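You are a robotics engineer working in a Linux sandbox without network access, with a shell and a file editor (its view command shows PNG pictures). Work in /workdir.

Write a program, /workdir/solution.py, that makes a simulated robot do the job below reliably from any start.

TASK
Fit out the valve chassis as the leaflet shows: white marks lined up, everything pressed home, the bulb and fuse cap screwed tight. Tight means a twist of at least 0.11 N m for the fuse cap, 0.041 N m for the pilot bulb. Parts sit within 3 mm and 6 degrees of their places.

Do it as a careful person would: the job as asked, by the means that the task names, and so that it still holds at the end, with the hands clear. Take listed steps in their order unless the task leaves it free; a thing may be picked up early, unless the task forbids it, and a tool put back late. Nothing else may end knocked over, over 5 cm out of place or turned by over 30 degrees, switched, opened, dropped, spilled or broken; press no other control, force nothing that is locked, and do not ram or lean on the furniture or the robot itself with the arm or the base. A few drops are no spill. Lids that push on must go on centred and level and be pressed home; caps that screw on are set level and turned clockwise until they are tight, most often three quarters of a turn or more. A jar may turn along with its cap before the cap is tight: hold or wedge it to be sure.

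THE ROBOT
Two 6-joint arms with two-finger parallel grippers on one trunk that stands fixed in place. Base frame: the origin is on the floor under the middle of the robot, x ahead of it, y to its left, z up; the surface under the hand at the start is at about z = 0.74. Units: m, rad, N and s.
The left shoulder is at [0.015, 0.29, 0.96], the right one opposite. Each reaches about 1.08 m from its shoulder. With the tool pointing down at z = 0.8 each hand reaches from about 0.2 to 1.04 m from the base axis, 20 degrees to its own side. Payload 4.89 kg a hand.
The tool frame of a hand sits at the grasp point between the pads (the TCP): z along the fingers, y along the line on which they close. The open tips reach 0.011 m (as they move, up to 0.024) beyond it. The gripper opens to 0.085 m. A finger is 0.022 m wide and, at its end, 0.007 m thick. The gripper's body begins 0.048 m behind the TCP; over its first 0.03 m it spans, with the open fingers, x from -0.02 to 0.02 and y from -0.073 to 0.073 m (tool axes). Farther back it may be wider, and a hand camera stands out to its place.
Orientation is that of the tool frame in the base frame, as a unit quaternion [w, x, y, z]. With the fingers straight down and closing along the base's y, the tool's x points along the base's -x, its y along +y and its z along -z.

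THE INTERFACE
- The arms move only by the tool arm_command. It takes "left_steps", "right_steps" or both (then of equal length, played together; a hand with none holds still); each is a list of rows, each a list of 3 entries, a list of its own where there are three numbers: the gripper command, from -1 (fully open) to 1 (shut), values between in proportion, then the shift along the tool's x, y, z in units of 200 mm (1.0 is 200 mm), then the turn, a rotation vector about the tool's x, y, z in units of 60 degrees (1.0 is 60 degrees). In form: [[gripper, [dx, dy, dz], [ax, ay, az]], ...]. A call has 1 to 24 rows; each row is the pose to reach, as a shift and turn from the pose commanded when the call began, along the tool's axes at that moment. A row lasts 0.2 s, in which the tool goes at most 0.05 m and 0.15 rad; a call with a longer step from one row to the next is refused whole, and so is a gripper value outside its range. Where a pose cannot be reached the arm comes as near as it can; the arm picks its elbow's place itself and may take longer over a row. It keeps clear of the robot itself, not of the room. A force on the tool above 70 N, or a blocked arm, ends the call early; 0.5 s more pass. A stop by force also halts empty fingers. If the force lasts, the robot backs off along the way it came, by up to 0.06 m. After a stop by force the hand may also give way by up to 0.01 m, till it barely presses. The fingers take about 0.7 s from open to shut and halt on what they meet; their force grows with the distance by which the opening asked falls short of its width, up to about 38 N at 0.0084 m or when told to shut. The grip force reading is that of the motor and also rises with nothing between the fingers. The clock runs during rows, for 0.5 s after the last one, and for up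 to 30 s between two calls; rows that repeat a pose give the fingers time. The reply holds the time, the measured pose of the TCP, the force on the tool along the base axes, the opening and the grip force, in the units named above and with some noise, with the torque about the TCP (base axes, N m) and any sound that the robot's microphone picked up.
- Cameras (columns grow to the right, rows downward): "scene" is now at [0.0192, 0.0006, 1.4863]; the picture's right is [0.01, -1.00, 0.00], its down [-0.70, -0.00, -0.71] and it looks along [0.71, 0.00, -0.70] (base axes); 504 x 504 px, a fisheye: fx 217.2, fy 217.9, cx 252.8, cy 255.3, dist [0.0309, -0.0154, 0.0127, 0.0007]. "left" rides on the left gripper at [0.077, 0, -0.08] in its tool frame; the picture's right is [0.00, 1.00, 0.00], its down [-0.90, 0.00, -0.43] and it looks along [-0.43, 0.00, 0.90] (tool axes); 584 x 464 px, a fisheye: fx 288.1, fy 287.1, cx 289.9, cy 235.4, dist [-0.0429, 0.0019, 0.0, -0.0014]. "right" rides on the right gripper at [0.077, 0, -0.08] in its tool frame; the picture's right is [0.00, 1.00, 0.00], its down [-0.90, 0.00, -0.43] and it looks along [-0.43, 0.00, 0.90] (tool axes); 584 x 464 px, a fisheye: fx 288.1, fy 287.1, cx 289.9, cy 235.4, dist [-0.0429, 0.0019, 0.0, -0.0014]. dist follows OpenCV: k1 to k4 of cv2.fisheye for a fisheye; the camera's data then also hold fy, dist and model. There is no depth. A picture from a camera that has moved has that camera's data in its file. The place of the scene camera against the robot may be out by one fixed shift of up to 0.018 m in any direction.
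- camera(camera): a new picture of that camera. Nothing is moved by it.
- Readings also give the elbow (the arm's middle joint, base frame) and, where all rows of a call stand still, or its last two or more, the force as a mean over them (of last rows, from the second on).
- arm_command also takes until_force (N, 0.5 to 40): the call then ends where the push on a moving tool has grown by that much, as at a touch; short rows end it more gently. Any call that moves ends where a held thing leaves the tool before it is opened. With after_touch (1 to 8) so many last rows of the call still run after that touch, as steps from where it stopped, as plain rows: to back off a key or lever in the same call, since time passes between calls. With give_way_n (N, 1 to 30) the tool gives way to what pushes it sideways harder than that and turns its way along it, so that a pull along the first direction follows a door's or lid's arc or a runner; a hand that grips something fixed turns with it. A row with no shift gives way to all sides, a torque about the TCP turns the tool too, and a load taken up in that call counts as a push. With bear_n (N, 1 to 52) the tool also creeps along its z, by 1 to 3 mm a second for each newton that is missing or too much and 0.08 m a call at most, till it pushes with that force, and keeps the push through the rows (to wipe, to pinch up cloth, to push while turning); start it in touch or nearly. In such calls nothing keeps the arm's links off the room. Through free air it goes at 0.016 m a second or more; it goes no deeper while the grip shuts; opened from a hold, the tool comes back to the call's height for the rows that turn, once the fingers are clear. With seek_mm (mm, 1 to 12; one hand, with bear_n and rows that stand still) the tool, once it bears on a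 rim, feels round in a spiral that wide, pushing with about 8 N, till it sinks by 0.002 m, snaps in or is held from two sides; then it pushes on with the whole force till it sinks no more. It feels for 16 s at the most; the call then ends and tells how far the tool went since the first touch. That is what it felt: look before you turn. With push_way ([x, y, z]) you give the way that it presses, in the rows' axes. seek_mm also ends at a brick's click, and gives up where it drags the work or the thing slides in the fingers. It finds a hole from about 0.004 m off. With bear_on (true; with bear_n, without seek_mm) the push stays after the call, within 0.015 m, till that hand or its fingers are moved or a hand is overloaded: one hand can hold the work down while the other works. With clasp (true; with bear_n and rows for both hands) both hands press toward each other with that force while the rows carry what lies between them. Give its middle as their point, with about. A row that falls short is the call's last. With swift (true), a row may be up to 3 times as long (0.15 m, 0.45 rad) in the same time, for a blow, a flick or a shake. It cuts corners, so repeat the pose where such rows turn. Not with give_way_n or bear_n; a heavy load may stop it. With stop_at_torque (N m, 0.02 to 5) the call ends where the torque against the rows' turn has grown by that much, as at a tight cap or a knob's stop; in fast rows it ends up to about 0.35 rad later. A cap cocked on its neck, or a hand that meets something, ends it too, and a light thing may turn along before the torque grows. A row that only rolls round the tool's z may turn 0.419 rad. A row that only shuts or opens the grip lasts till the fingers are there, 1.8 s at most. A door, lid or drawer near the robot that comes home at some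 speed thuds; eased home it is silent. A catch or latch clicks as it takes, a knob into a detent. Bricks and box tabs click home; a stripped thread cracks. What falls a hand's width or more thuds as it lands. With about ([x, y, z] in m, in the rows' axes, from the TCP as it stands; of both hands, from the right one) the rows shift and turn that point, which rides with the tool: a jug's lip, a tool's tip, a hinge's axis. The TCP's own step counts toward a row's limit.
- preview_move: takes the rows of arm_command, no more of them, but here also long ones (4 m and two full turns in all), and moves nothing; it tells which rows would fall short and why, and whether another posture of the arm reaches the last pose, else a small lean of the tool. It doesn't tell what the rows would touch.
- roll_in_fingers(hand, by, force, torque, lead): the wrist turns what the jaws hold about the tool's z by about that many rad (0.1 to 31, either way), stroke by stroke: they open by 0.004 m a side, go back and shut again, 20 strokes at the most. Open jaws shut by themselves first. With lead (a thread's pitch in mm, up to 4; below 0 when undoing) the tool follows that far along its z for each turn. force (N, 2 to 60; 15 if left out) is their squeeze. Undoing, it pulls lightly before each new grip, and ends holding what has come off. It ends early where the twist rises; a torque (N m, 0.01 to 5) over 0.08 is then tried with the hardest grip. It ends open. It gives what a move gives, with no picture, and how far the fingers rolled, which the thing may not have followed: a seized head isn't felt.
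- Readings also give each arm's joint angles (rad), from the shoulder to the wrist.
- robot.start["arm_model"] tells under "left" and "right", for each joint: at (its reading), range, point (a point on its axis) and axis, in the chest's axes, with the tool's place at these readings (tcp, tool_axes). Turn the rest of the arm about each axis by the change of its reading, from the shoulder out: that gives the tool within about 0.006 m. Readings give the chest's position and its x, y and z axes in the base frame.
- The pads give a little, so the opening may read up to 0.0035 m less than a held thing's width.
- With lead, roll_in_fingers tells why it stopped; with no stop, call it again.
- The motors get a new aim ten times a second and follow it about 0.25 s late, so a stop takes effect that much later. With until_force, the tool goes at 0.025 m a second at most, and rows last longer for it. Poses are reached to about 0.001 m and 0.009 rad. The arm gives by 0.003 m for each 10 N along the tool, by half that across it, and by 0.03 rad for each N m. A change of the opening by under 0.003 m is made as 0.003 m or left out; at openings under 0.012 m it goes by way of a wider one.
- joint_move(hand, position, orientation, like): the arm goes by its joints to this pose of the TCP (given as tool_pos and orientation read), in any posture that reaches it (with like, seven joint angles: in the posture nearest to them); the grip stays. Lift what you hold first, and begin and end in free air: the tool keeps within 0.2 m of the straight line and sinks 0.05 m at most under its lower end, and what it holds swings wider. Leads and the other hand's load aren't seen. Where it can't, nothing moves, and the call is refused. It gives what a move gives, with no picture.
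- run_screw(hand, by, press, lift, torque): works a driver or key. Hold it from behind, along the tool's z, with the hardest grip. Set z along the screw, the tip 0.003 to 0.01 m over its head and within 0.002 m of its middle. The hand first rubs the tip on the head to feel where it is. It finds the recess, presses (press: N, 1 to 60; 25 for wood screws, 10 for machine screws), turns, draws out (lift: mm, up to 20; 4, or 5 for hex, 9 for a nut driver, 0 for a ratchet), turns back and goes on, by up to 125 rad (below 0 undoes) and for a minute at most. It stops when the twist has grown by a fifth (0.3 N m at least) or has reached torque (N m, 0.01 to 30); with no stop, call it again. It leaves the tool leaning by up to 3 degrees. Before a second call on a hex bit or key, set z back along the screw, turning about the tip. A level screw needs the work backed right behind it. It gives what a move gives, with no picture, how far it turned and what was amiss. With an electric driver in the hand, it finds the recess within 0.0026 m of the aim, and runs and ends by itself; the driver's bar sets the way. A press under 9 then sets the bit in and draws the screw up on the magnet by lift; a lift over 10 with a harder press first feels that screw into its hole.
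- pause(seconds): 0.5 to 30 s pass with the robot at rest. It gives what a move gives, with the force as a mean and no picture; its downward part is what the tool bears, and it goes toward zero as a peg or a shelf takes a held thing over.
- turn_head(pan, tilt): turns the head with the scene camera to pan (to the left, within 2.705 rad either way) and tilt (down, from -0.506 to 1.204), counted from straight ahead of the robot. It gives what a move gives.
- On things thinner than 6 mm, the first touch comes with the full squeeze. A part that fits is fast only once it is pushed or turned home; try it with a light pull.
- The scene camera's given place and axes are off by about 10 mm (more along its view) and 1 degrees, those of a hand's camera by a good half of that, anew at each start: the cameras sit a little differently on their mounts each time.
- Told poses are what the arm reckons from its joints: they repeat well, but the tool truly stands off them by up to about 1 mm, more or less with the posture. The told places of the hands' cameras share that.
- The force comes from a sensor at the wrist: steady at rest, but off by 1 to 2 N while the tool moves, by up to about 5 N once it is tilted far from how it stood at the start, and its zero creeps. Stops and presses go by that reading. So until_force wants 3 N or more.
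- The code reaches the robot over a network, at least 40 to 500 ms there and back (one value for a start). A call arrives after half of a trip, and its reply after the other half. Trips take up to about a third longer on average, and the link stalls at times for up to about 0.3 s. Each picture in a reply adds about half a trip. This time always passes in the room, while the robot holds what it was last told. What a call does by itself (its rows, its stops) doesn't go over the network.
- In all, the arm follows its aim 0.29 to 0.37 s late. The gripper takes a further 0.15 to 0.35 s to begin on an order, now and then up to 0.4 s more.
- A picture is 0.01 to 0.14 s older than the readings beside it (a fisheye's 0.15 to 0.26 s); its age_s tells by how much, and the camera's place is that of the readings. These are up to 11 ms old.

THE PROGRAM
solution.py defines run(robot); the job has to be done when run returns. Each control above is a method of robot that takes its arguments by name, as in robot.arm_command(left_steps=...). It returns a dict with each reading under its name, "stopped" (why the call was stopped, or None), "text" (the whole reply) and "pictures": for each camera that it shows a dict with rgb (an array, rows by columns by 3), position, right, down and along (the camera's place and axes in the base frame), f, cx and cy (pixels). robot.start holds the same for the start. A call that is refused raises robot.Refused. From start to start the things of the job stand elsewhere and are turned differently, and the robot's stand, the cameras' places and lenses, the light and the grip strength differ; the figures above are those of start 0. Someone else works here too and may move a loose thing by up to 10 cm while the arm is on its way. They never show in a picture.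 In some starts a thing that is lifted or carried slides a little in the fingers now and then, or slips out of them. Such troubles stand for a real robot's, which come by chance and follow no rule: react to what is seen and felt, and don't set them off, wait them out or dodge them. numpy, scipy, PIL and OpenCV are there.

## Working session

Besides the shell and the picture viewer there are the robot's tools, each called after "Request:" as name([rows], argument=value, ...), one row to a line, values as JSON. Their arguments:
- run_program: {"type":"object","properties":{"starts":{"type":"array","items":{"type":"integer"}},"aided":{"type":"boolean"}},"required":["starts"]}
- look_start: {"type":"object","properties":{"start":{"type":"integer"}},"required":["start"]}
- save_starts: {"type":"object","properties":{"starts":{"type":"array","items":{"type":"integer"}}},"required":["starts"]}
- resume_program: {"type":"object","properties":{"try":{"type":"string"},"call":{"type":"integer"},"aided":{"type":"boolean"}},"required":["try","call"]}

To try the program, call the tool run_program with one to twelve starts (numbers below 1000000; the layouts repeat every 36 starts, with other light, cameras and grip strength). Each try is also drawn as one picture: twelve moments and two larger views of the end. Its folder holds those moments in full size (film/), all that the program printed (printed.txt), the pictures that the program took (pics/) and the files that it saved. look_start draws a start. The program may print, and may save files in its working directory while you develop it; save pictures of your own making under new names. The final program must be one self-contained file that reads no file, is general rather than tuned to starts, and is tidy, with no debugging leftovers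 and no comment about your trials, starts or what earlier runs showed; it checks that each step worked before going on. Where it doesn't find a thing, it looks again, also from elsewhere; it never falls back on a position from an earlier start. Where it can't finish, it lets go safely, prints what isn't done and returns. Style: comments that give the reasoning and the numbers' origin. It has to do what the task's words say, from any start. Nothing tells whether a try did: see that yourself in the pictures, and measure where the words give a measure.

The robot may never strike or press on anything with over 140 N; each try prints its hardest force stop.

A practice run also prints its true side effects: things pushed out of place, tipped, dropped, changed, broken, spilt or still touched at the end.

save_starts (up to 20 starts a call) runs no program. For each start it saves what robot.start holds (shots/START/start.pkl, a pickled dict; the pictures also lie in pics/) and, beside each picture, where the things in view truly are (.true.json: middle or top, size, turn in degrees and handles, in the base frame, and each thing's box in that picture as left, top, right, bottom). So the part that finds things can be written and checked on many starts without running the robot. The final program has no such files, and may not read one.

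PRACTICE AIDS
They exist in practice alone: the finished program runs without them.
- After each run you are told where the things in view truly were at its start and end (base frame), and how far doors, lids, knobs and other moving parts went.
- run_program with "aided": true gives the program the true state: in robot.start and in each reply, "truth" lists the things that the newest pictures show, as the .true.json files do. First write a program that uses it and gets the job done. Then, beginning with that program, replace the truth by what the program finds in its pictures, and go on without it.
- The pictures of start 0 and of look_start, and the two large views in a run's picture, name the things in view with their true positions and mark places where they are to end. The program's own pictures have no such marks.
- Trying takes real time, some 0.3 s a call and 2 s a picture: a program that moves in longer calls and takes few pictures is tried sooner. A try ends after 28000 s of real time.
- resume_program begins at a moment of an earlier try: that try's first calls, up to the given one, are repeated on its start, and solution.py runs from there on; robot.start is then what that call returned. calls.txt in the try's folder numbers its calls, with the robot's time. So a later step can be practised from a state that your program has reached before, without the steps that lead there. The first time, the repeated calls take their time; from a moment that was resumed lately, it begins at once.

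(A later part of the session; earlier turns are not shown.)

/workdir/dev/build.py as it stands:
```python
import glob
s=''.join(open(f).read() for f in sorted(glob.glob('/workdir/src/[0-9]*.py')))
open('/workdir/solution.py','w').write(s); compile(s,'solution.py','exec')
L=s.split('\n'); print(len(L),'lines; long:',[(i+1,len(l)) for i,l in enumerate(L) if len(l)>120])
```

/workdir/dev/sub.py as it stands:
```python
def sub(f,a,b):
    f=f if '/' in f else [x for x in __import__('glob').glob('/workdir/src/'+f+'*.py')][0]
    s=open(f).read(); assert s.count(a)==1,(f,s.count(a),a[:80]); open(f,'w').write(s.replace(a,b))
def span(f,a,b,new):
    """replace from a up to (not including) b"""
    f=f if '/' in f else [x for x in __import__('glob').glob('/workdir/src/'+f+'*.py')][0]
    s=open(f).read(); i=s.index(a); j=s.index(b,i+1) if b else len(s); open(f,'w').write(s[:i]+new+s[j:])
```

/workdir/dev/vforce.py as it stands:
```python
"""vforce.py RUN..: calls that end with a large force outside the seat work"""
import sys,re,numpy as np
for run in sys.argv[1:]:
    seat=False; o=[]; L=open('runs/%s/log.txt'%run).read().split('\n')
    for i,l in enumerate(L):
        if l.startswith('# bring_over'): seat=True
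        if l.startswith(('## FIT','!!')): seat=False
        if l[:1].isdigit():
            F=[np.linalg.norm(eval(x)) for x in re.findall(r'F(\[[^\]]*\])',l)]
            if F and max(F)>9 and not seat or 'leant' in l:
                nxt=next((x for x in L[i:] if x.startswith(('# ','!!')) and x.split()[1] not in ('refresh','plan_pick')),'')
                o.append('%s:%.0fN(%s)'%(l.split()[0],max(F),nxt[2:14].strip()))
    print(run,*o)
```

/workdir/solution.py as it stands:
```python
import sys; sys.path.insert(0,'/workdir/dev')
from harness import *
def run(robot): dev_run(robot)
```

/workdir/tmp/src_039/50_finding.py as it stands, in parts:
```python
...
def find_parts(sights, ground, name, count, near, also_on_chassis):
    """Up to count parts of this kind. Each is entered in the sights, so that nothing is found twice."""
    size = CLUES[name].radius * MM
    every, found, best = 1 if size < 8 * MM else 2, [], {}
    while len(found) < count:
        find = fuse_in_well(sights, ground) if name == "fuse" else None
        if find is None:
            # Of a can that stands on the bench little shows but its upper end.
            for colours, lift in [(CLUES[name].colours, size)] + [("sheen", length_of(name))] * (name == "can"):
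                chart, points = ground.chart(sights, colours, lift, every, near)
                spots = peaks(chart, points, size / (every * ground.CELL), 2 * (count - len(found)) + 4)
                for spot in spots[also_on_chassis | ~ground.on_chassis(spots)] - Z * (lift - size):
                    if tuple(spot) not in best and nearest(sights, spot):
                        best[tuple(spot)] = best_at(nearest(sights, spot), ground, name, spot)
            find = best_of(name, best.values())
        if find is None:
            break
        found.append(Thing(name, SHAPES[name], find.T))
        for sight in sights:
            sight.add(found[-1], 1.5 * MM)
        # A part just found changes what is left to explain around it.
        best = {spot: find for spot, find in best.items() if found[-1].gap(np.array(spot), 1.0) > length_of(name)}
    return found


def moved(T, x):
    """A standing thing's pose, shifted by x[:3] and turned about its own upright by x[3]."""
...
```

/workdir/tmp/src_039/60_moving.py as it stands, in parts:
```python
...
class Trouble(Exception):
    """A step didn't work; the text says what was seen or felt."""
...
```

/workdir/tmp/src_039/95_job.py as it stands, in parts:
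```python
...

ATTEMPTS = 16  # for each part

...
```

Request:
run_program(starts=[75,86,90,77,82,91], aided=true)

```text
start 75: the program ran to its end; ended at 2290 s after 1272 calls; force stops 0; side effects: none; picture: runs/039_start75/film.png
truly, at the start (base frame, m): valve chassis middle [0.68, 0.024, 0.787], turned 180.0 degrees; long fuse middle [0.624, -0.218, 0.76], turned -89.0 degrees; rectifier valve middle [0.867, 0.276, 0.759], turned -89.0 degrees; smoothing capacitor middle [0.553, 0.196, 0.756], turned -29.0 degrees; output valve middle [0.576, 0.514, 0.755], turned -175.0 degrees; output valve middle [0.879, 0.482, 0.755], turned -131.0 degrees; small valve middle [0.67, 0.183, 0.754], turned 177.0 degrees; small valve middle [0.767, 0.526, 0.754], turned 135.0 degrees; small valve middle [0.801, 0.172, 0.754], turned 55.0 degrees; coil module middle [0.566, 0.402, 0.756], turned 67.0 degrees; coil module middle [0.93, 0.359, 0.756], turned 130.0 degrees; screening can middle [0.521, -0.315, 0.759], turned -27.0 degrees; screening can middle [0.916, -0.289, 0.759], turned -30.0 degrees; screening can middle [0.532, -0.245, 0.758], turned -62.0 degrees; pilot bulb middle [0.963, -0.212, 0.746], turned -9.0 degrees; fuse cap middle [0.637, -0.335, 0.766], turned 25.0 degrees
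truly, at the end (base frame, m): valve chassis middle [0.68, 0.024, 0.787], turned 180.0 degrees; rectifier valve middle [0.741, -0.042, 0.832], turned -179.0 degrees; smoothing capacitor middle [0.679, -0.041, 0.823], turned 180.0 degrees; output valve middle [0.618, -0.041, 0.828], turned 178.0 degrees; output valve middle [0.555, -0.041, 0.829], turned 179.0 degrees; coil module middle [0.742, 0.025, 0.819], turned -180.0 degrees; coil module middle [0.618, 0.025, 0.819], turned 180.0 degrees; screening can middle [0.68, 0.024, 0.821], turned 156.0 degrees; screening can middle [0.804, 0.024, 0.821], turned 178.0 degrees; screening can middle [0.556, 0.025, 0.821], turned -90.0 degrees; fuse cap middle [0.808, 0.09, 0.804], turned 26.0 degrees; bulb hood middle [0.748, 0.09, 0.802], turned -23.0 degrees; small knob middle [0.618, 0.09, 0.793], turned 50.0 degrees; tuning knob middle [0.556, 0.091, 0.793], turned -155.0 degrees; valve holder middle [0.723, 0.34, 0.75], turned -90.0 degrees; fittings holder middle [0.691, -0.279, 0.748], turned -89.0 degrees

start 86: the program ran to its end; ended at 2614 s after 1261 calls; force stops 0; side effects: none; picture: runs/039_start86/film.png
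truly, at the start (base frame, m): valve chassis middle [0.761, -0.053, 0.787], turned -177.0 degrees; long fuse middle [0.711, -0.273, 0.76], turned -88.0 degrees; rectifier valve middle [0.71, 0.467, 0.758], turned 57.0 degrees; smoothing capacitor middle [0.608, 0.3, 0.756], turned -149.0 degrees; output valve middle [0.641, 0.152, 0.755], turned 178.0 degrees; output valve middle [0.638, 0.357, 0.755], turned -166.0 degrees; small valve middle [0.916, 0.469, 0.754], turned -70.0 degrees; small valve middle [0.748, 0.113, 0.754], turned 9.0 degrees; small valve middle [0.849, 0.127, 0.754], turned 154.0 degrees; coil module middle [0.988, 0.312, 0.756], turned -75.0 degrees; coil module middle [0.896, 0.223, 0.76], turned 22.0 degrees; screening can middle [0.654, -0.338, 0.759], turned 159.0 degrees; screening can middle [0.786, -0.475, 0.759], turned 15.0 degrees; screening can middle [0.913, -0.447, 0.759], turned -113.0 degrees; pilot bulb middle [0.883, -0.298, 0.746], turned -7.0 degrees; fuse cap middle [0.834, -0.283, 0.766], turned 139.0 degrees
truly, at the end (base frame, m): valve chassis middle [0.761, -0.053, 0.787], turned -177.0 degrees; rectifier valve middle [0.826, -0.116, 0.832], turned -177.0 degrees; smoothing capacitor middle [0.764, -0.119, 0.823], turned -176.0 degrees; output valve middle [0.64, -0.125, 0.829], turned -178.0 degrees; output valve middle [0.702, -0.122, 0.828], turned -177.0 degrees; coil module middle [0.699, -0.056, 0.819], turned -177.0 degrees; coil module middle [0.823, -0.05, 0.819], turned -177.0 degrees; screening can middle [0.885, -0.046, 0.821], turned -129.0 degrees; screening can middle [0.637, -0.059, 0.821], turned 99.0 degrees; screening can middle [0.761, -0.053, 0.821], turned 66.0 degrees; small knob middle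 [0.695, 0.01, 0.793], turned -174.0 degrees; tuning knob middle [0.634, 0.007, 0.793], turned 141.0 degrees; fittings holder middle [0.779, -0.332, 0.748], turned -88.0 degrees
small valve: the small valve stopped +4.3 mm from its seat's rim
coil: the coil met something on its way down
bulb: a bulb had to be shifted first

start 90: the program ran to its end; ended at 2767 s after 1405 calls; force stops 0; side effects: none; picture: runs/039_start90/film.png
truly, at the start (base frame, m): valve chassis middle [0.833, 0.03, 0.787], turned -90.0 degrees; rectifier valve middle [1.028, 0.372, 0.758], turned 148.0 degrees; smoothing capacitor middle [0.685, 0.327, 0.756], turned 21.0 degrees; output valve middle [0.692, 0.267, 0.787], turned -163.0 degrees; output valve middle [0.658, 0.119, 0.755], turned -131.0 degrees; small valve middle [0.643, 0.223, 0.754], turned 170.0 degrees; small valve middle [0.971, 0.277, 0.754], turned 128.0 degrees; small valve middle [0.658, 0.421, 0.754], turned -171.0 degrees; coil module middle [0.725, 0.478, 0.756], turned -86.0 degrees; coil module middle [0.776, 0.492, 0.756], turned 114.0 degrees; screening can middle [0.815, -0.197, 0.775], turned 96.0 degrees; screening can middle [0.945, -0.311, 0.759], turned -84.0 degrees; screening can middle [0.661, -0.239, 0.759], turned -6.0 degrees; pilot bulb middle [0.977, -0.404, 0.746], turned -11.0 degrees; fuse cap middle [0.697, -0.287, 0.75], turned -33.0 degrees; bulb hood middle [0.781, -0.247, 0.766], turned 8.0 degrees
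truly, at the end (base frame, m): valve chassis middle [0.833, 0.03, 0.787], turned -90.0 degrees; rectifier valve middle [0.899, 0.092, 0.832], turned -90.0 degrees; smoothing capacitor middle [0.899, 0.03, 0.823], turned -90.0 degrees; output valve middle [0.899, -0.094, 0.829], turned -90.0 degrees; output valve middle [0.899, -0.032, 0.828], turned -90.0 degrees; coil module middle [0.833, 0.092, 0.819], turned -90.0 degrees; coil module middle [0.833, -0.032, 0.819], turned -90.0 degrees; screening can middle [0.833, 0.154, 0.821], turned 171.0 degrees; screening can middle [0.833, -0.094, 0.821], turned 75.0 degrees; screening can middle [0.833, 0.03, 0.821], turned 57.0 degrees; fuse cap middle [0.767, 0.158, 0.804], turned 115.0 degrees; bulb hood middle [0.767, 0.098, 0.802], turned -152.0 degrees; small knob middle [0.767, -0.032, 0.793], turned 106.0 degrees; small knob middle [0.767, 0.03, 0.793], turned -156.0 degrees; tuning knob middle [0.767, -0.094, 0.793], turned 178.0 degrees
output valve: the output valve didn't find its way in
small valve: the small valve has moved in the jaws
small valve: the small valve has moved in the jaws
coil: the coil can't be made out in the left hand
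small knob: the jaws shut to 0 mm on the small knob of 25 mm

start 77: the program ran to its end; ended at 2580 s after 1286 calls; force stops 0; side effects: none; picture: runs/039_start77/film.png
truly, at the start (base frame, m): valve chassis middle [0.733, 0.03, 0.787], turned -90.0 degrees; long fuse middle [0.649, -0.226, 0.76], turned -87.0 degrees; rectifier valve middle [0.889, 0.461, 0.758], turned 53.0 degrees; smoothing capacitor middle [0.884, 0.061, 0.756], turned 99.0 degrees; output valve middle [0.569, 0.296, 0.755], turned 15.0 degrees; output valve middle [0.896, 0.238, 0.755], turned 11.0 degrees; small valve middle [0.719, 0.222, 0.754], turned -93.0 degrees; small valve middle [0.77, 0.495, 0.754], turned 68.0 degrees; small valve middle [0.667, 0.222, 0.771], turned -84.0 degrees; coil module middle [0.562, 0.108, 0.756], turned -59.0 degrees; coil module middle [0.859, 0.365, 0.756], turned 52.0 degrees; screening can middle [0.599, -0.099, 0.759], turned 113.0 degrees; screening can middle [0.568, -0.22, 0.759], turned 81.0 degrees; screening can middle [0.575, -0.288, 0.758], turned 136.0 degrees; pilot bulb middle [0.584, -0.435, 0.746], turned -147.0 degrees; fuse cap middle [0.854, -0.369, 0.75], turned 61.0 degrees
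truly, at the end (base frame, m): valve chassis middle [0.733, 0.03, 0.787], turned -90.0 degrees; long fuse middle [0.666, 0.158, 0.796], turned -75.0 degrees; rectifier valve middle [0.799, 0.092, 0.832], turned -90.0 degrees; smoothing capacitor middle [0.799, 0.03, 0.823], turned -90.0 degrees; output valve middle [0.799, -0.094, 0.829], turned -90.0 degrees; output valve middle [0.799, -0.032, 0.828], turned -90.0 degrees; coil module middle [0.733, 0.092, 0.819], turned -90.0 degrees; coil module middle [0.733, -0.032, 0.819], turned -90.0 degrees; screening can middle [0.733, -0.094, 0.821], turned -15.0 degrees; screening can middle [0.733, 0.154, 0.821], turned -166.0 degrees; screening can middle [0.733, 0.03, 0.821], turned 60.0 degrees; pilot bulb middle [0.667, 0.098, 0.801], turned -146.0 degrees; fuse cap middle [0.667, 0.158, 0.804], turned 171.0 degrees; bulb hood middle [0.667, 0.098, 0.802], turned 47.0 degrees; small knob middle [0.667, 0.03, 0.793], turned -146.0 degrees; small knob middle [0.667, -0.032, 0.793], turned -158.0 degrees
capacitor: the capacitor isn't where it was seen
output valve: the output valve stopped +3.6 mm from its seat's rim
small valve: from close by, the small valve lies otherwise than it seemed to
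small valve: the small valve isn't where it was seen
small valve: the small valve isn't where it was seen
small valve: the small valve isn't where it was seen
small valve: the small valve isn't where it was seen
small valve: the small valve isn't where it was seen
small valve: the small valve isn't where it was seen
small valve: a small valve had to be shifted first
small valve: the small valve stopped +4.3 mm from its seat's rim
small valve: a small valve had to be pushed into the open first
coil: the coil stopped +2.7 mm from its seat's rim
can: the can stopped -4.8 mm from its seat's rim

start 82: the program ran to its end; ended at 2677 s after 1164 calls; force stops 0; side effects: none; picture: runs/039_start82/film.png
truly, at the start (base frame, m): valve chassis middle [0.733, -0.02, 0.787], turned -90.0 degrees; long fuse middle [0.657, -0.268, 0.76], turned -90.0 degrees; rectifier valve middle [0.84, 0.465, 0.758], turned -130.0 degrees; smoothing capacitor middle [0.836, 0.359, 0.756], turned -3.0 degrees; output valve middle [0.575, 0.303, 0.755], turned 116.0 degrees; output valve middle [0.824, 0.186, 0.755], turned 133.0 degrees; small valve middle [0.727, 0.484, 0.754], turned 130.0 degrees; small valve middle [0.84, 0.257, 0.754], turned 157.0 degrees; small valve middle [0.573, 0.088, 0.754], turned 72.0 degrees; coil module middle [0.955, 0.315, 0.756], turned -89.0 degrees; coil module middle [0.599, 0.185, 0.756], turned -102.0 degrees; screening can middle [0.678, -0.5, 0.759], turned 138.0 degrees; screening can middle [0.757, -0.36, 0.775], turned 106.0 degrees; screening can middle [0.752, -0.473, 0.759], turned -81.0 degrees; pilot bulb middle [0.554, -0.19, 0.746], turned 51.0 degrees; fuse cap middle [0.798, -0.213, 0.75], turned -96.0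 degrees
truly, at the end (base frame, m): valve chassis middle [0.733, -0.02, 0.787], turned -90.0 degrees; rectifier valve middle [0.798, 0.042, 0.833], turned -89.0 degrees; smoothing capacitor middle [0.799, -0.02, 0.823], turned -90.0 degrees; output valve middle [0.799, -0.082, 0.828], turned -91.0 degrees; output valve middle [0.799, -0.144, 0.828], turned -89.0 degrees; coil module middle [0.733, -0.082, 0.82], turned -90.0 degrees; coil module middle [0.733, 0.042, 0.82], turned -89.0 degrees; screening can middle [0.733, -0.02, 0.821], turned 45.0 degrees; screening can middle [0.732, 0.104, 0.821], turned -105.0 degrees; screening can middle [0.733, -0.144, 0.821], turned 105.0 degrees; fuse cap middle [0.666, 0.108, 0.804], turned 60.0 degrees; bulb hood middle [0.666, 0.048, 0.802], turned 105.0 degrees; small knob middle [0.667, -0.02, 0.793], turned 97.0 degrees; small knob middle [0.667, -0.082, 0.793], turned 156.0 degrees; tuning knob middle [0.667, -0.144, 0.793], turned 66.0 degrees; fittings holder middle [0.723, -0.33, 0.748], turned -90.0 degrees
output valve: a small valve had to be shifted first
coil: the coil isn't where it was seen
coil: a coil had to be shifted first

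start 91: the program ran to its end; ended at 2685 s after 1300 calls; force stops 0; side effects: none; picture: runs/039_start91/film.png
truly, at the start (base frame, m): valve chassis middle [0.76, -0.02, 0.787], turned -100.0 degrees; long fuse middle [0.757, -0.268, 0.76], turned -90.0 degrees; rectifier valve middle [0.964, 0.309, 0.758], turned -78.0 degrees; smoothing capacitor middle [0.689, 0.319, 0.756], turned -49.0 degrees; output valve middle [0.885, 0.352, 0.793], turned -90.0 degrees; output valve middle [0.96, 0.056, 0.755], turned 54.0 degrees; small valve middle [0.93, 0.416, 0.754], turned -145.0 degrees; small valve middle [0.77, 0.478, 0.754], turned 64.0 degrees; small valve middle [0.699, 0.233, 0.754], turned -169.0 degrees; coil module middle [0.823, 0.29, 0.784], turned -90.0 degrees; coil module middle [0.816, 0.412, 0.756], turned 180.0 degrees; screening can middle [0.884, -0.395, 0.775], turned -58.0 degrees; screening can middle [0.659, -0.409, 0.759], turned -90.0 degrees; screening can middle [0.942, -0.302, 0.758], turned 12.0 degrees; pilot bulb middle [0.7, -0.329, 0.746], turned 178.0 degrees; fuse cap middle [0.975, -0.077, 0.75], turned -84.0 degrees
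truly, at the end (base frame, m): valve chassis middle [0.759, -0.02, 0.787], turned -100.0 degrees; rectifier valve middle [0.835, 0.03, 0.833], turned -100.0 degrees; smoothing capacitor middle [0.824, -0.031, 0.823], turned -101.0 degrees; output valve middle [0.803, -0.153, 0.828], turned -101.0 degrees; output valve middle [0.814, -0.092, 0.828], turned -100.0 degrees; coil module middle [0.77, 0.041, 0.819], turned -100.0 degrees; coil module middle [0.749, -0.081, 0.819], turned -100.0 degrees; screening can middle [0.781, 0.102, 0.821], turned 96.0 degrees; screening can middle [0.759, -0.02, 0.821], turned 72.0 degrees; screening can middle [0.738, -0.142, 0.821], turned 80.0 degrees; fuse cap middle [0.716, 0.118, 0.804], turned -95.0 degrees; bulb hood middle [0.706, 0.058, 0.802], turned -103.0 degrees; small knob middle [0.694, -0.008, 0.793], turned -133.0 degrees; small knob middle [0.684, -0.07, 0.793], turned 102.0 degrees; tuning knob middle [0.673, -0.131, 0.793], turned 8.0 degrees
output valve: the output valve has moved in the jaws
coil: the coil stopped +2.9 mm from its seat's rim
coil: a coil had to be shifted first
coil: the coil left the left hand
```

```bash
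cd /workdir; export OMP_NUM_THREADS=1; python3 dev/vforce.py 039_start{75,86,90,77,82,91} | cut -c1-600; python3 dev/vseat.py 039_start{75,86,90} > tmp/o1 & python3 dev/vseat.py 039_start{77,82,91} > tmp/o2; wait; cat tmp/o1 tmp/o2; for s in 75 86 90 77 82 91; do python3 dev/vlog.py 039_start$s | grep "!\|start"; done
```

```text
039_start75
039_start86
039_start90
039_start77
039_start82
039_start91
039_start75
039_start86
   1 capacitor (170, 0, 0, 823, 1, 0) (488, 0, 0, 823, 1, 0) (514, 0, 0, 823, 1, 1)
039_start90
   1 capacitor (177, 0, 0, 823, 0, 1) (211, 0, 0, 823, 0, 1) (253, 0, 0, 823, 0, 0)
   3 output valve (352, 0, -1, 829, 0, 1) (458, 0, 0, 829, 0, 1) (483, 0, 0, 829, 0, 0)
039_start77
   1 capacitor (329, 0, 0, 823, 0, 0) (899, 0, 0, 823, 0, 0) (942, 0, 0, 823, 0, 1) (960, 0, 0, 823, 0, 1) (1004, 0, 0, 823, 0, 0)
   3 output valve (329, 0, 0, 829, 0, 1) (630, 0, 0, 829, -1, 1) (656, 0, 0, 829, -1, 0)
039_start82
039_start91
   0 rectifier (143, 1, -1, 833, 0, 1) (176, 1, -1, 833, 0, 1) (202, 0, 0, 833, -1, 0)
039_start75 
039_start86 
small val N345 L g.62 nomark >R g.49 c.83 58.8 58.8 !the small valve stopped +4! g.59 c.83 46.6 46.6 46.6 [snap] x0.2 
coil N569 L g.49 >R g.66 c.76 !the coil met something on! g.55 c.81 46.9 46.9 46.9 [snap] x0.2 
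bulb N843 R !a bulb had to be shifted f! R g.75 >L g.60 c.72 56.0 56.0 50.8 50.8 rrrrrrTTx-0.0 
039_start90 
output va N175 L g.59 >R g.52 c.84 53.5 53.5 55.0 55.0 53.4 53.4 55.0 55.0 54.7 54.7 55.0 55.0 54.8 54.8 53.3 53.3 54.8 54.8 55.1 55.1 54.9 54.9 55.0 55.0 54.8 54.8 !the output valve didn't fi! g.64 c.84 45.7 45.7 45.7 [snap] x-0.3 
small val N350 R g.54 nomark >L g.67 c.80 !the small valve has moved! g.75 c.79 45.8 45.8 45.8 [snap] x0.2 
small val N481 L g.53 >R g.71 c.82 !the small valve has moved! g.69 c.82 46.2 46.2 46.2 [snap] x-0.4 
coil N561 L g.55 nomark >R g.53 >L g.53 nomark >R g.48 >L g.39 !the coil can't be made out! g.54 >R g.54 c.87 53.3 53.3 50.3 47.5 47.5 [snap] x0.4 
small kno N1286 !the jaws shut to 0 mm on t! R c.78 53.2 52.9 53.4 53.0 53.7 53.3 54.4 47.9 47.9 [snap] x-0.3 
039_start77 
capacitor N110 !the capacitor isn't where! R g.54 >L g.78 c.83 55.1 55.1 55.2 55.2 55.0 55.0 55.0 55.0 46.8 46.8 46.8 [snap] x0.7 
output va N241 L g.60 >R g.72 c.82 58.1 58.1 !the output valve stopped +! g.73 c.83 55.9 55.9 55.9 55.9 56.1 56.1 47.7 47.7 47.7 [snap] x-0.0 
small val N387 !from close by, the small v! !the small valve isn't wher! !the small valve isn't wher! !the small valve isn't wher! !the small valve isn't wher! !the small valve isn't wher! !the small valve isn't wher! L !a small valve had to be sh! L g.63 nomark >R g.68 c.77 58.8 58.8 !the small valve stopped +4! g.64 c.78 49.2 49.2 49.2 [snap] x-0.1 
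small val N505 !a small valve had to be pu! L g.61 >R g.63 c.85 53.8 53.8 47.2 47.2 47.2 [snap] x-0.4 
coil N578 L g.56 >R g.67 c.85 57.2 57.2 !the coil stopped +2.7 mm f! g.72 c.85 46.0 46.0 46.0 [snap] x-0.4 
can N778 R g.52 h2.1 >L g.44 c.87 49.8 49.7 !the can stopped -4.8 mm fr! g.67 c.79 41.0 41.0 41.0 [snap] x0.2 
039_start82 
output va N233 L !a small valve had to be sh! L g.59 nomark >R g.63 c.76 47.9 47.9 47.9 [snap] x1.0 
coil N549 !the coil isn't where it wa! L !a coil had to be shifted f! L g.53 >R g.65 c.84 46.9 46.9 46.9 [snap] x1.4 
039_start91 
output va N200 L g.53 >R g.62 c.84 !the output valve has moved! g.66 c.84 47.5 47.5 47.5 [snap] x0.7 
coil N534 L g.56 c.83 57.4 57.4 !the coil stopped +2.9 mm f! g.60 c.82 46.9 46.9 46.9 [snap] x0.7 
coil N613 L !a coil had to be shifted f! L g.54 !the coil left the left han! L g.49 >R g.66 c.82 48.9 48.9 48.9 [snap] x0.5 
```

```bash
cd /workdir; awk '/^## FIT small valve \(0, 0\)/,/shifted first/' runs/039_start77/log.txt | grep -v "plan_pick.*None\|^[0-9]* camera" | cut -c1-170 | head -70
```

```text
## FIT small valve (0, 0) t 737.0 N 387
# plan_pick small valve[671.7, 216.8, 775.6] -> (2.31 right <[-18.5, -4.9, 32.1] z[0.933, 0.25, -0.259]> 0.047) cpu 1.0
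# plan_pick small valve[671.7, 216.8, 775.6] -> (2.31 right <[-18.5, -4.9, 32.1] z[0.933, 0.25, -0.259]> 0.047) cpu 0.8
388 t744.3 10   l p[480.1, 499.7, 1020.0] F[-0.5, -0.4, 0.4] M[0.06, -0.06, -0.02] w85.0 g0 r p[638.2, 217.6, 860.5] F[-0.3, -0.2, 0.2] M[0.04, -0.04, -0.03] w0.0 g35
# refresh  -> None cpu 0.1
# plan_pick small valve[671.7, 216.8, 775.6] -> (2.28 left <[-18.5, -4.9, 32.1] z[0.933, 0.25, -0.259]> 0.047) cpu 0.9
390 t750.2 19   l p[632.4, 304.4, 876.3] F[-0.7, 0.5, 0.3] M[-0.06, -0.05, -0.02] w46.8 g0 r p[579.9, -438.5, 1038.8] F[0.1, -0.3, 0.0] M[0.04, 0.02, -0.01] w0.0 g35
391 t752.2 6   l p[635.5, 249.0, 849.3] F[-0.1, -0.3, 0.5] M[0.05, -0.01, 0.02] w46.8 g0 r p[480.6, -500.0, 1020.7] F[0.1, -0.3, -0.1] M[0.05, 0.04, -0.01] w0.0 g35
# found small valve[668.2, 220.3, 770.7]
# refresh  -> None cpu 0.4
# located small valve[668.2, 220.3, 770.7] -> <[663.6, 244.5, 741.9] z[0.103, -0.602, 0.792]> cpu 0.2
# pick_up TROUBLE from close by, the small valve lies otherwise than it seemed to
!! small valve: from close by, the small valve lies otherwise than it seemed to
# plan_pick small valve[667.5, 221.6, 772.0] -> (2.31 left <[-13.0, 3.5, 74.1] z[0.621, -0.166, -0.766]> 0.044) cpu 0.5
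# plan_pick small valve[667.5, 221.6, 772.0] -> (2.31 left <[-13.0, 3.5, 74.1] z[0.621, -0.166, -0.766]> 0.044) cpu 0.6
393 t761.2 17   l p[602.6, 183.9, 820.5] F[-0.6, 0.1, 0.4] M[-0.04, -0.02, -0.04] w46.8 g0 r p[479.6, -499.6, 1020.1] F[-0.1, -0.3, 0.5] M[0.04, 0.0, -0.01] w0.0 g35
# found small valve[718.3, 222.0, 754.4] small valve[663.1, 227.9, 764.3]
# refresh  -> None cpu 0.6
# pick_up TROUBLE the small valve isn't where it was seen
!! small valve: the small valve isn't where it was seen
# plan_pick small valve[663.1, 227.9, 764.3] -> (1.75 left <[-14.5, 0.0, 8.6] z[0.866, -0.0, 0.5]> 0.047) cpu 0.2
# plan_pick small valve[663.1, 227.9, 764.3] -> (1.75 left <[-14.5, 0.0, 8.6] z[0.866, -0.0, 0.5]> 0.047) cpu 0.1
395 t766.2 5   l p[617.0, 194.0, 831.7] F[-0.8, 0.0, 0.7] M[-0.02, -0.08, -0.04] w46.8 g0 r p[480.5, -500.5, 1020.3] F[-0.1, -0.4, 0.5] M[0.06, 0.0, -0.01] w0.0 g36
# found small valve[670.4, 215.6, 781.4]
# refresh  -> None cpu 0.3
# pick_up TROUBLE the small valve isn't where it was seen
!! small valve: the small valve isn't where it was seen
# plan_pick small valve[670.4, 215.6, 781.4] -> (2.11 left <[-16.2, 0.0, 31.3] z[0.966, -0.0, -0.259]> 0.047) cpu 0.5
# plan_pick small valve[670.4, 215.6, 781.4] -> (2.11 left <[-16.2, 0.0, 31.3] z[0.966, -0.0, -0.259]> 0.047) cpu 0.6
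397 t771.6 3   l p[621.0, 182.1, 848.9] F[-0.6, -0.2, -0.9] M[0.04, -0.1, 0.0] w46.8 g0 r p[479.4, -499.9, 1020.2] F[-0.1, -0.1, 0.5] M[0.02, 0.0, 0.0] w0.0 g36
# refresh  -> None cpu 0.1
# plan_pick small valve[670.4, 215.6, 781.4] -> (2.13 left <[-19.1, 0.0, 32.1] z[0.966, -0.0, -0.259]> 0.047) cpu 0.6
399 t775.9 13   l p[661.1, 247.1, 862.3] F[-0.2, -0.1, 0.1] M[0.01, -0.01, 0.01] w46.8 g0 r p[479.5, -499.7, 1020.2] F[0.0, -0.3, 0.0] M[0.03, 0.02, 0.0] w0.0 g35
# found small valve[666.7, 228.3, 784.0]
# refresh  -> None cpu 0.3
# pick_up TROUBLE the small valve isn't where it was seen
!! small valve: the small valve isn't where it was seen
# plan_pick small valve[666.7, 228.3, 784.0] -> (0.112 left <[0.0, 0.0, 73.0] z[0.0, 0.0, -1.0]> 0.044) cpu 0.2
# plan_pick small valve[666.7, 228.3, 784.0] -> (0.112 left <[0.0, 0.0, 73.0] z[0.0, 0.0, -1.0]> 0.044) cpu 0.2
401 t781.4 10   l p[655.3, 155.3, 834.9] F[-1.0, 0.7, 0.3] M[-0.11, -0.07, -0.07] w46.8 g0 r p[479.9, -500.3, 1019.9] F[-0.1, 0.1, 0.1] M[-0.01, -0.02, -0.01] w0.0 g35
# found small valve[663.5, 215.8, 779.1]
# refresh  -> None cpu 0.2
# pick_up TROUBLE the small valve isn't where it was seen
!! small valve: the small valve isn't where it was seen
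# plan_pick small valve[663.5, 215.8, 779.1] -> (1.45 left <[0.0, 0.0, 79.0] z[0.0, 0.0, -1.0]> 0.036) cpu 0.2
# plan_pick small valve[663.5, 215.8, 779.1] -> (1.45 left <[0.0, 0.0, 79.0] z[0.0, 0.0, -1.0]> 0.036) cpu 0.2
403 t787.2 9   l p[665.0, 189.0, 864.6] F[0.0, 0.4, 0.6] M[-0.04, 0.01, -0.01] w46.8 g0 r p[479.9, -499.9, 1019.9] F[-0.1, 0.1, 0.6] M[-0.01, 0.0, -0.01] w0.0 g35
# found small valve[670.8, 222.1, 779.3]
# refresh  -> None cpu 0.4
# plan_pick small valve[670.8, 222.1, 779.3] -> (2.04 left <[-11.5, -6.7, 25.6] z[0.837, 0.483, -0.259]> 0.047) cpu 0.3
405 t790.8 9   l p[621.5, 227.9, 843.3] F[-1.2, -0.3, 1.2] M[-0.01, -0.04, -0.01] w46.8 g0 r p[479.8, -500.1, 1020.0] F[0.2, -0.3, 0.3] M[0.05, 0.05, -0.01] w0.0 g36
# found small valve[677.0, 236.8, 771.6]
# refresh  -> None cpu 0.2
# pick_up TROUBLE the small valve isn't where it was seen
!! small valve: the small valve isn't where it was seen
# plan_pick small valve[677.0, 236.8, 771.6] -> (0.853 left <[0.0, 0.0, 73.0] z[0.0, 0.0, -1.0]> 0.044) cpu 0.2
# plan_pick small valve[677.0, 236.8, 771.6] -> (0.853 left <[0.0, 0.0, 73.0] z[0.0, 0.0, -1.0]> 0.044) cpu 0.2
407 t797.3 16   l p[625.3, 205.7, 837.7] F[-0.7, 0.3, 0.3] M[-0.05, -0.06, -0.04] w46.8 g0 r p[479.8, -500.2, 1019.9] F[-0.2, -0.2, 0.3] M[0.03, -0.01, -0.01] w0.0 g35
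# found small valve[667.5, 219.3, 779.3]
# refresh  -> None cpu 0.3
# pick_up TROUBLE the small valve isn't where it was seen
!! small valve: the small valve isn't where it was seen
# plan_pick small valve[667.5, 219.3, 779.3] -> (0.111 left <[-13.5, 0.0, 68.1] z[0.643, -0.0, -0.766]> 0.044) cpu 0.3
# plan_pick small valve[667.5, 219.3, 779.3] -> (0.113 left <[-11.0, 0.0, 61.1] z[0.5, -0.0, -0.866]> 0.044) cpu 0.2
409 t808.5 19   l p[667.4, 197.2, 865.5] F[-0.9, 0.0, 0.7] M[-0.03, -0.07, -0.02] w46.8 g0 r p[479.6, -500.1, 1020.8] F[0.0, -0.1, 0.1] M[0.01, 0.02, 0.0] w0.0 g36
# refresh  -> None cpu 0.1
# plan_pick small valve[667.5, 219.3, 779.3] -> (0.115 left <[-11.0, 0.0, 61.1] z[0.5, -0.0, -0.866]> 0.044) cpu 0.2
411 t812.1 11   l p[672.3, 198.5, 872.8] F[-0.6, 1.0, -0.2] M[-0.14, -0.04, -0.02] w43.9 g0 r p[479.8, -500.1, 1019.8] F[0.0, -0.1, 0.3] M[0.0, 0.01, 0.0] w0.0 g36
# refresh  -> None cpu 0.1
# located small valve[667.5, 219.3, 779.3] -> <[662.8, 243.6, 745.0] z[0.152, -0.627, 0.764]> cpu 0.5
```

```bash
cd /workdir; for s in 86:345 77:241 77:578 91:534; do r=${s%:*}; n=${s#*:}; awk "/^## FIT.* N $n\$/,/snap/" runs/039_start$r/log.txt | grep "grip_in\|!!\|foot" | uniq | cut -c1-120 | tail -6; echo; done; cat dev/vgrip.py | head -30
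```

```text
# grip_in small valve -> (<[-21.9, 0.1, 13.6] z[1.0, -0.003, 0.018]> 0.626) cpu 0.6
# grip_in small valve -> (<[-1.3, 0.2, 73.4] z[0.004, -0.002, -1.0]> 0.491) cpu 1.2
# foot 58.8
!! small valve: the small valve stopped +4.3 mm from its seat's rim
# grip_in small valve -> (<[3.4, 0.2, 76.9] z[-0.059, 0.0, -0.998]> 0.592) cpu 0.6
# foot 46.6

# foot 58.1
!! output valve: the output valve stopped +3.6 mm from its seat's rim
# grip_in output valve -> (<[-3.3, 0.0, 91.2] z[0.037, -0.003, -0.999]> 0.732) cpu 0.6
# foot 55.9
# foot 56.1
# foot 47.7

# grip_in coil -> (<[-36.7, -0.2, 13.9] z[1.0, 0.005, 0.022]> 0.567) cpu 0.8
# grip_in coil -> (<[-1.5, -0.2, 77.3] z[0.017, 0.002, -1.0]> 0.673) cpu 0.8
# foot 57.2
!! coil: the coil stopped +2.7 mm from its seat's rim
# grip_in coil -> (<[0.7, -0.1, 81.2] z[-0.012, 0.002, -1.0]> 0.721) cpu 0.8
# foot 46.0

# grip_in coil -> (<[-2.1, 0.6, 77.6] z[0.002, -0.002, -1.0]> 0.566) cpu 0.7
# foot 57.4
!! coil: the coil stopped +2.9 mm from its seat's rim
# grip_in coil -> (<[5.8, 0.2, 78.9] z[-0.1, -0.002, -0.995]> 0.605) cpu 0.7
# foot 46.9

import sys,glob; sys.path.insert(0,'/workdir/dev')
from harness import *
ims=[]; Z_=float(os.environ.get('Z',1)); S=int(os.environ.get('S',250)); which=eval(os.environ.get('V','range(4)'))
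for fn in sys.argv[1:]:
    (views,things,name,grip,*_),k,truth=load(fn); g,sup=grip_in(views,things,name,grip)[:2]; print(fn,name,short(grip),short(g),'%.2f'%sup)
    for i in which:
        v=views[i]; t=Thing(name,SHAPES[name],v.holder@g); ims.append(draw(v,[t]*int(os.environ.get('D',1)),zoom=Z_,hide=v.body,step=0.003,centre=t.middle,size=(S,S),gain=1.3))
save('tmp/a.png',tile(ims,int(os.environ.get('N',4))))
```

```bash
cd /workdir; export OMP_NUM_THREADS=1; ls -l --time-style=+%T runs/039_start*/film.png | awk '{print $6}' | tr '\n' ' '; python3 - <<'E'
import sys; sys.path.insert(0,'dev')
from sub import *
sub('80','''                return found
        raise Trouble(f"the {part.name} isn't where it was seen")''','''                return found
        # One view doesn't fix a leaning part's pose, so this place gets a look from two sides.
        self.doubtful.append(part.middle)
        raise Trouble(f"the {part.name} isn't where it was seen")''')
sub('95',"ATTEMPTS = 16 ","ATTEMPTS = 24 ")
E
python3 dev/build.py; cp solution.py tmp/solution_040.py; rm -rf tmp/src_040; cp -r src tmp/src_040; python3 -m pyflakes solution.py 2>/dev/null | head; python3 -c "import solution; print('ok')"; grep -n "open(\|pickle\|truth\|/workdir" solution.py
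```

```text
00:00:00 00:00:00 00:00:00 00:00:00 00:00:00 00:00:00 2718 lines; long: []
ok
```

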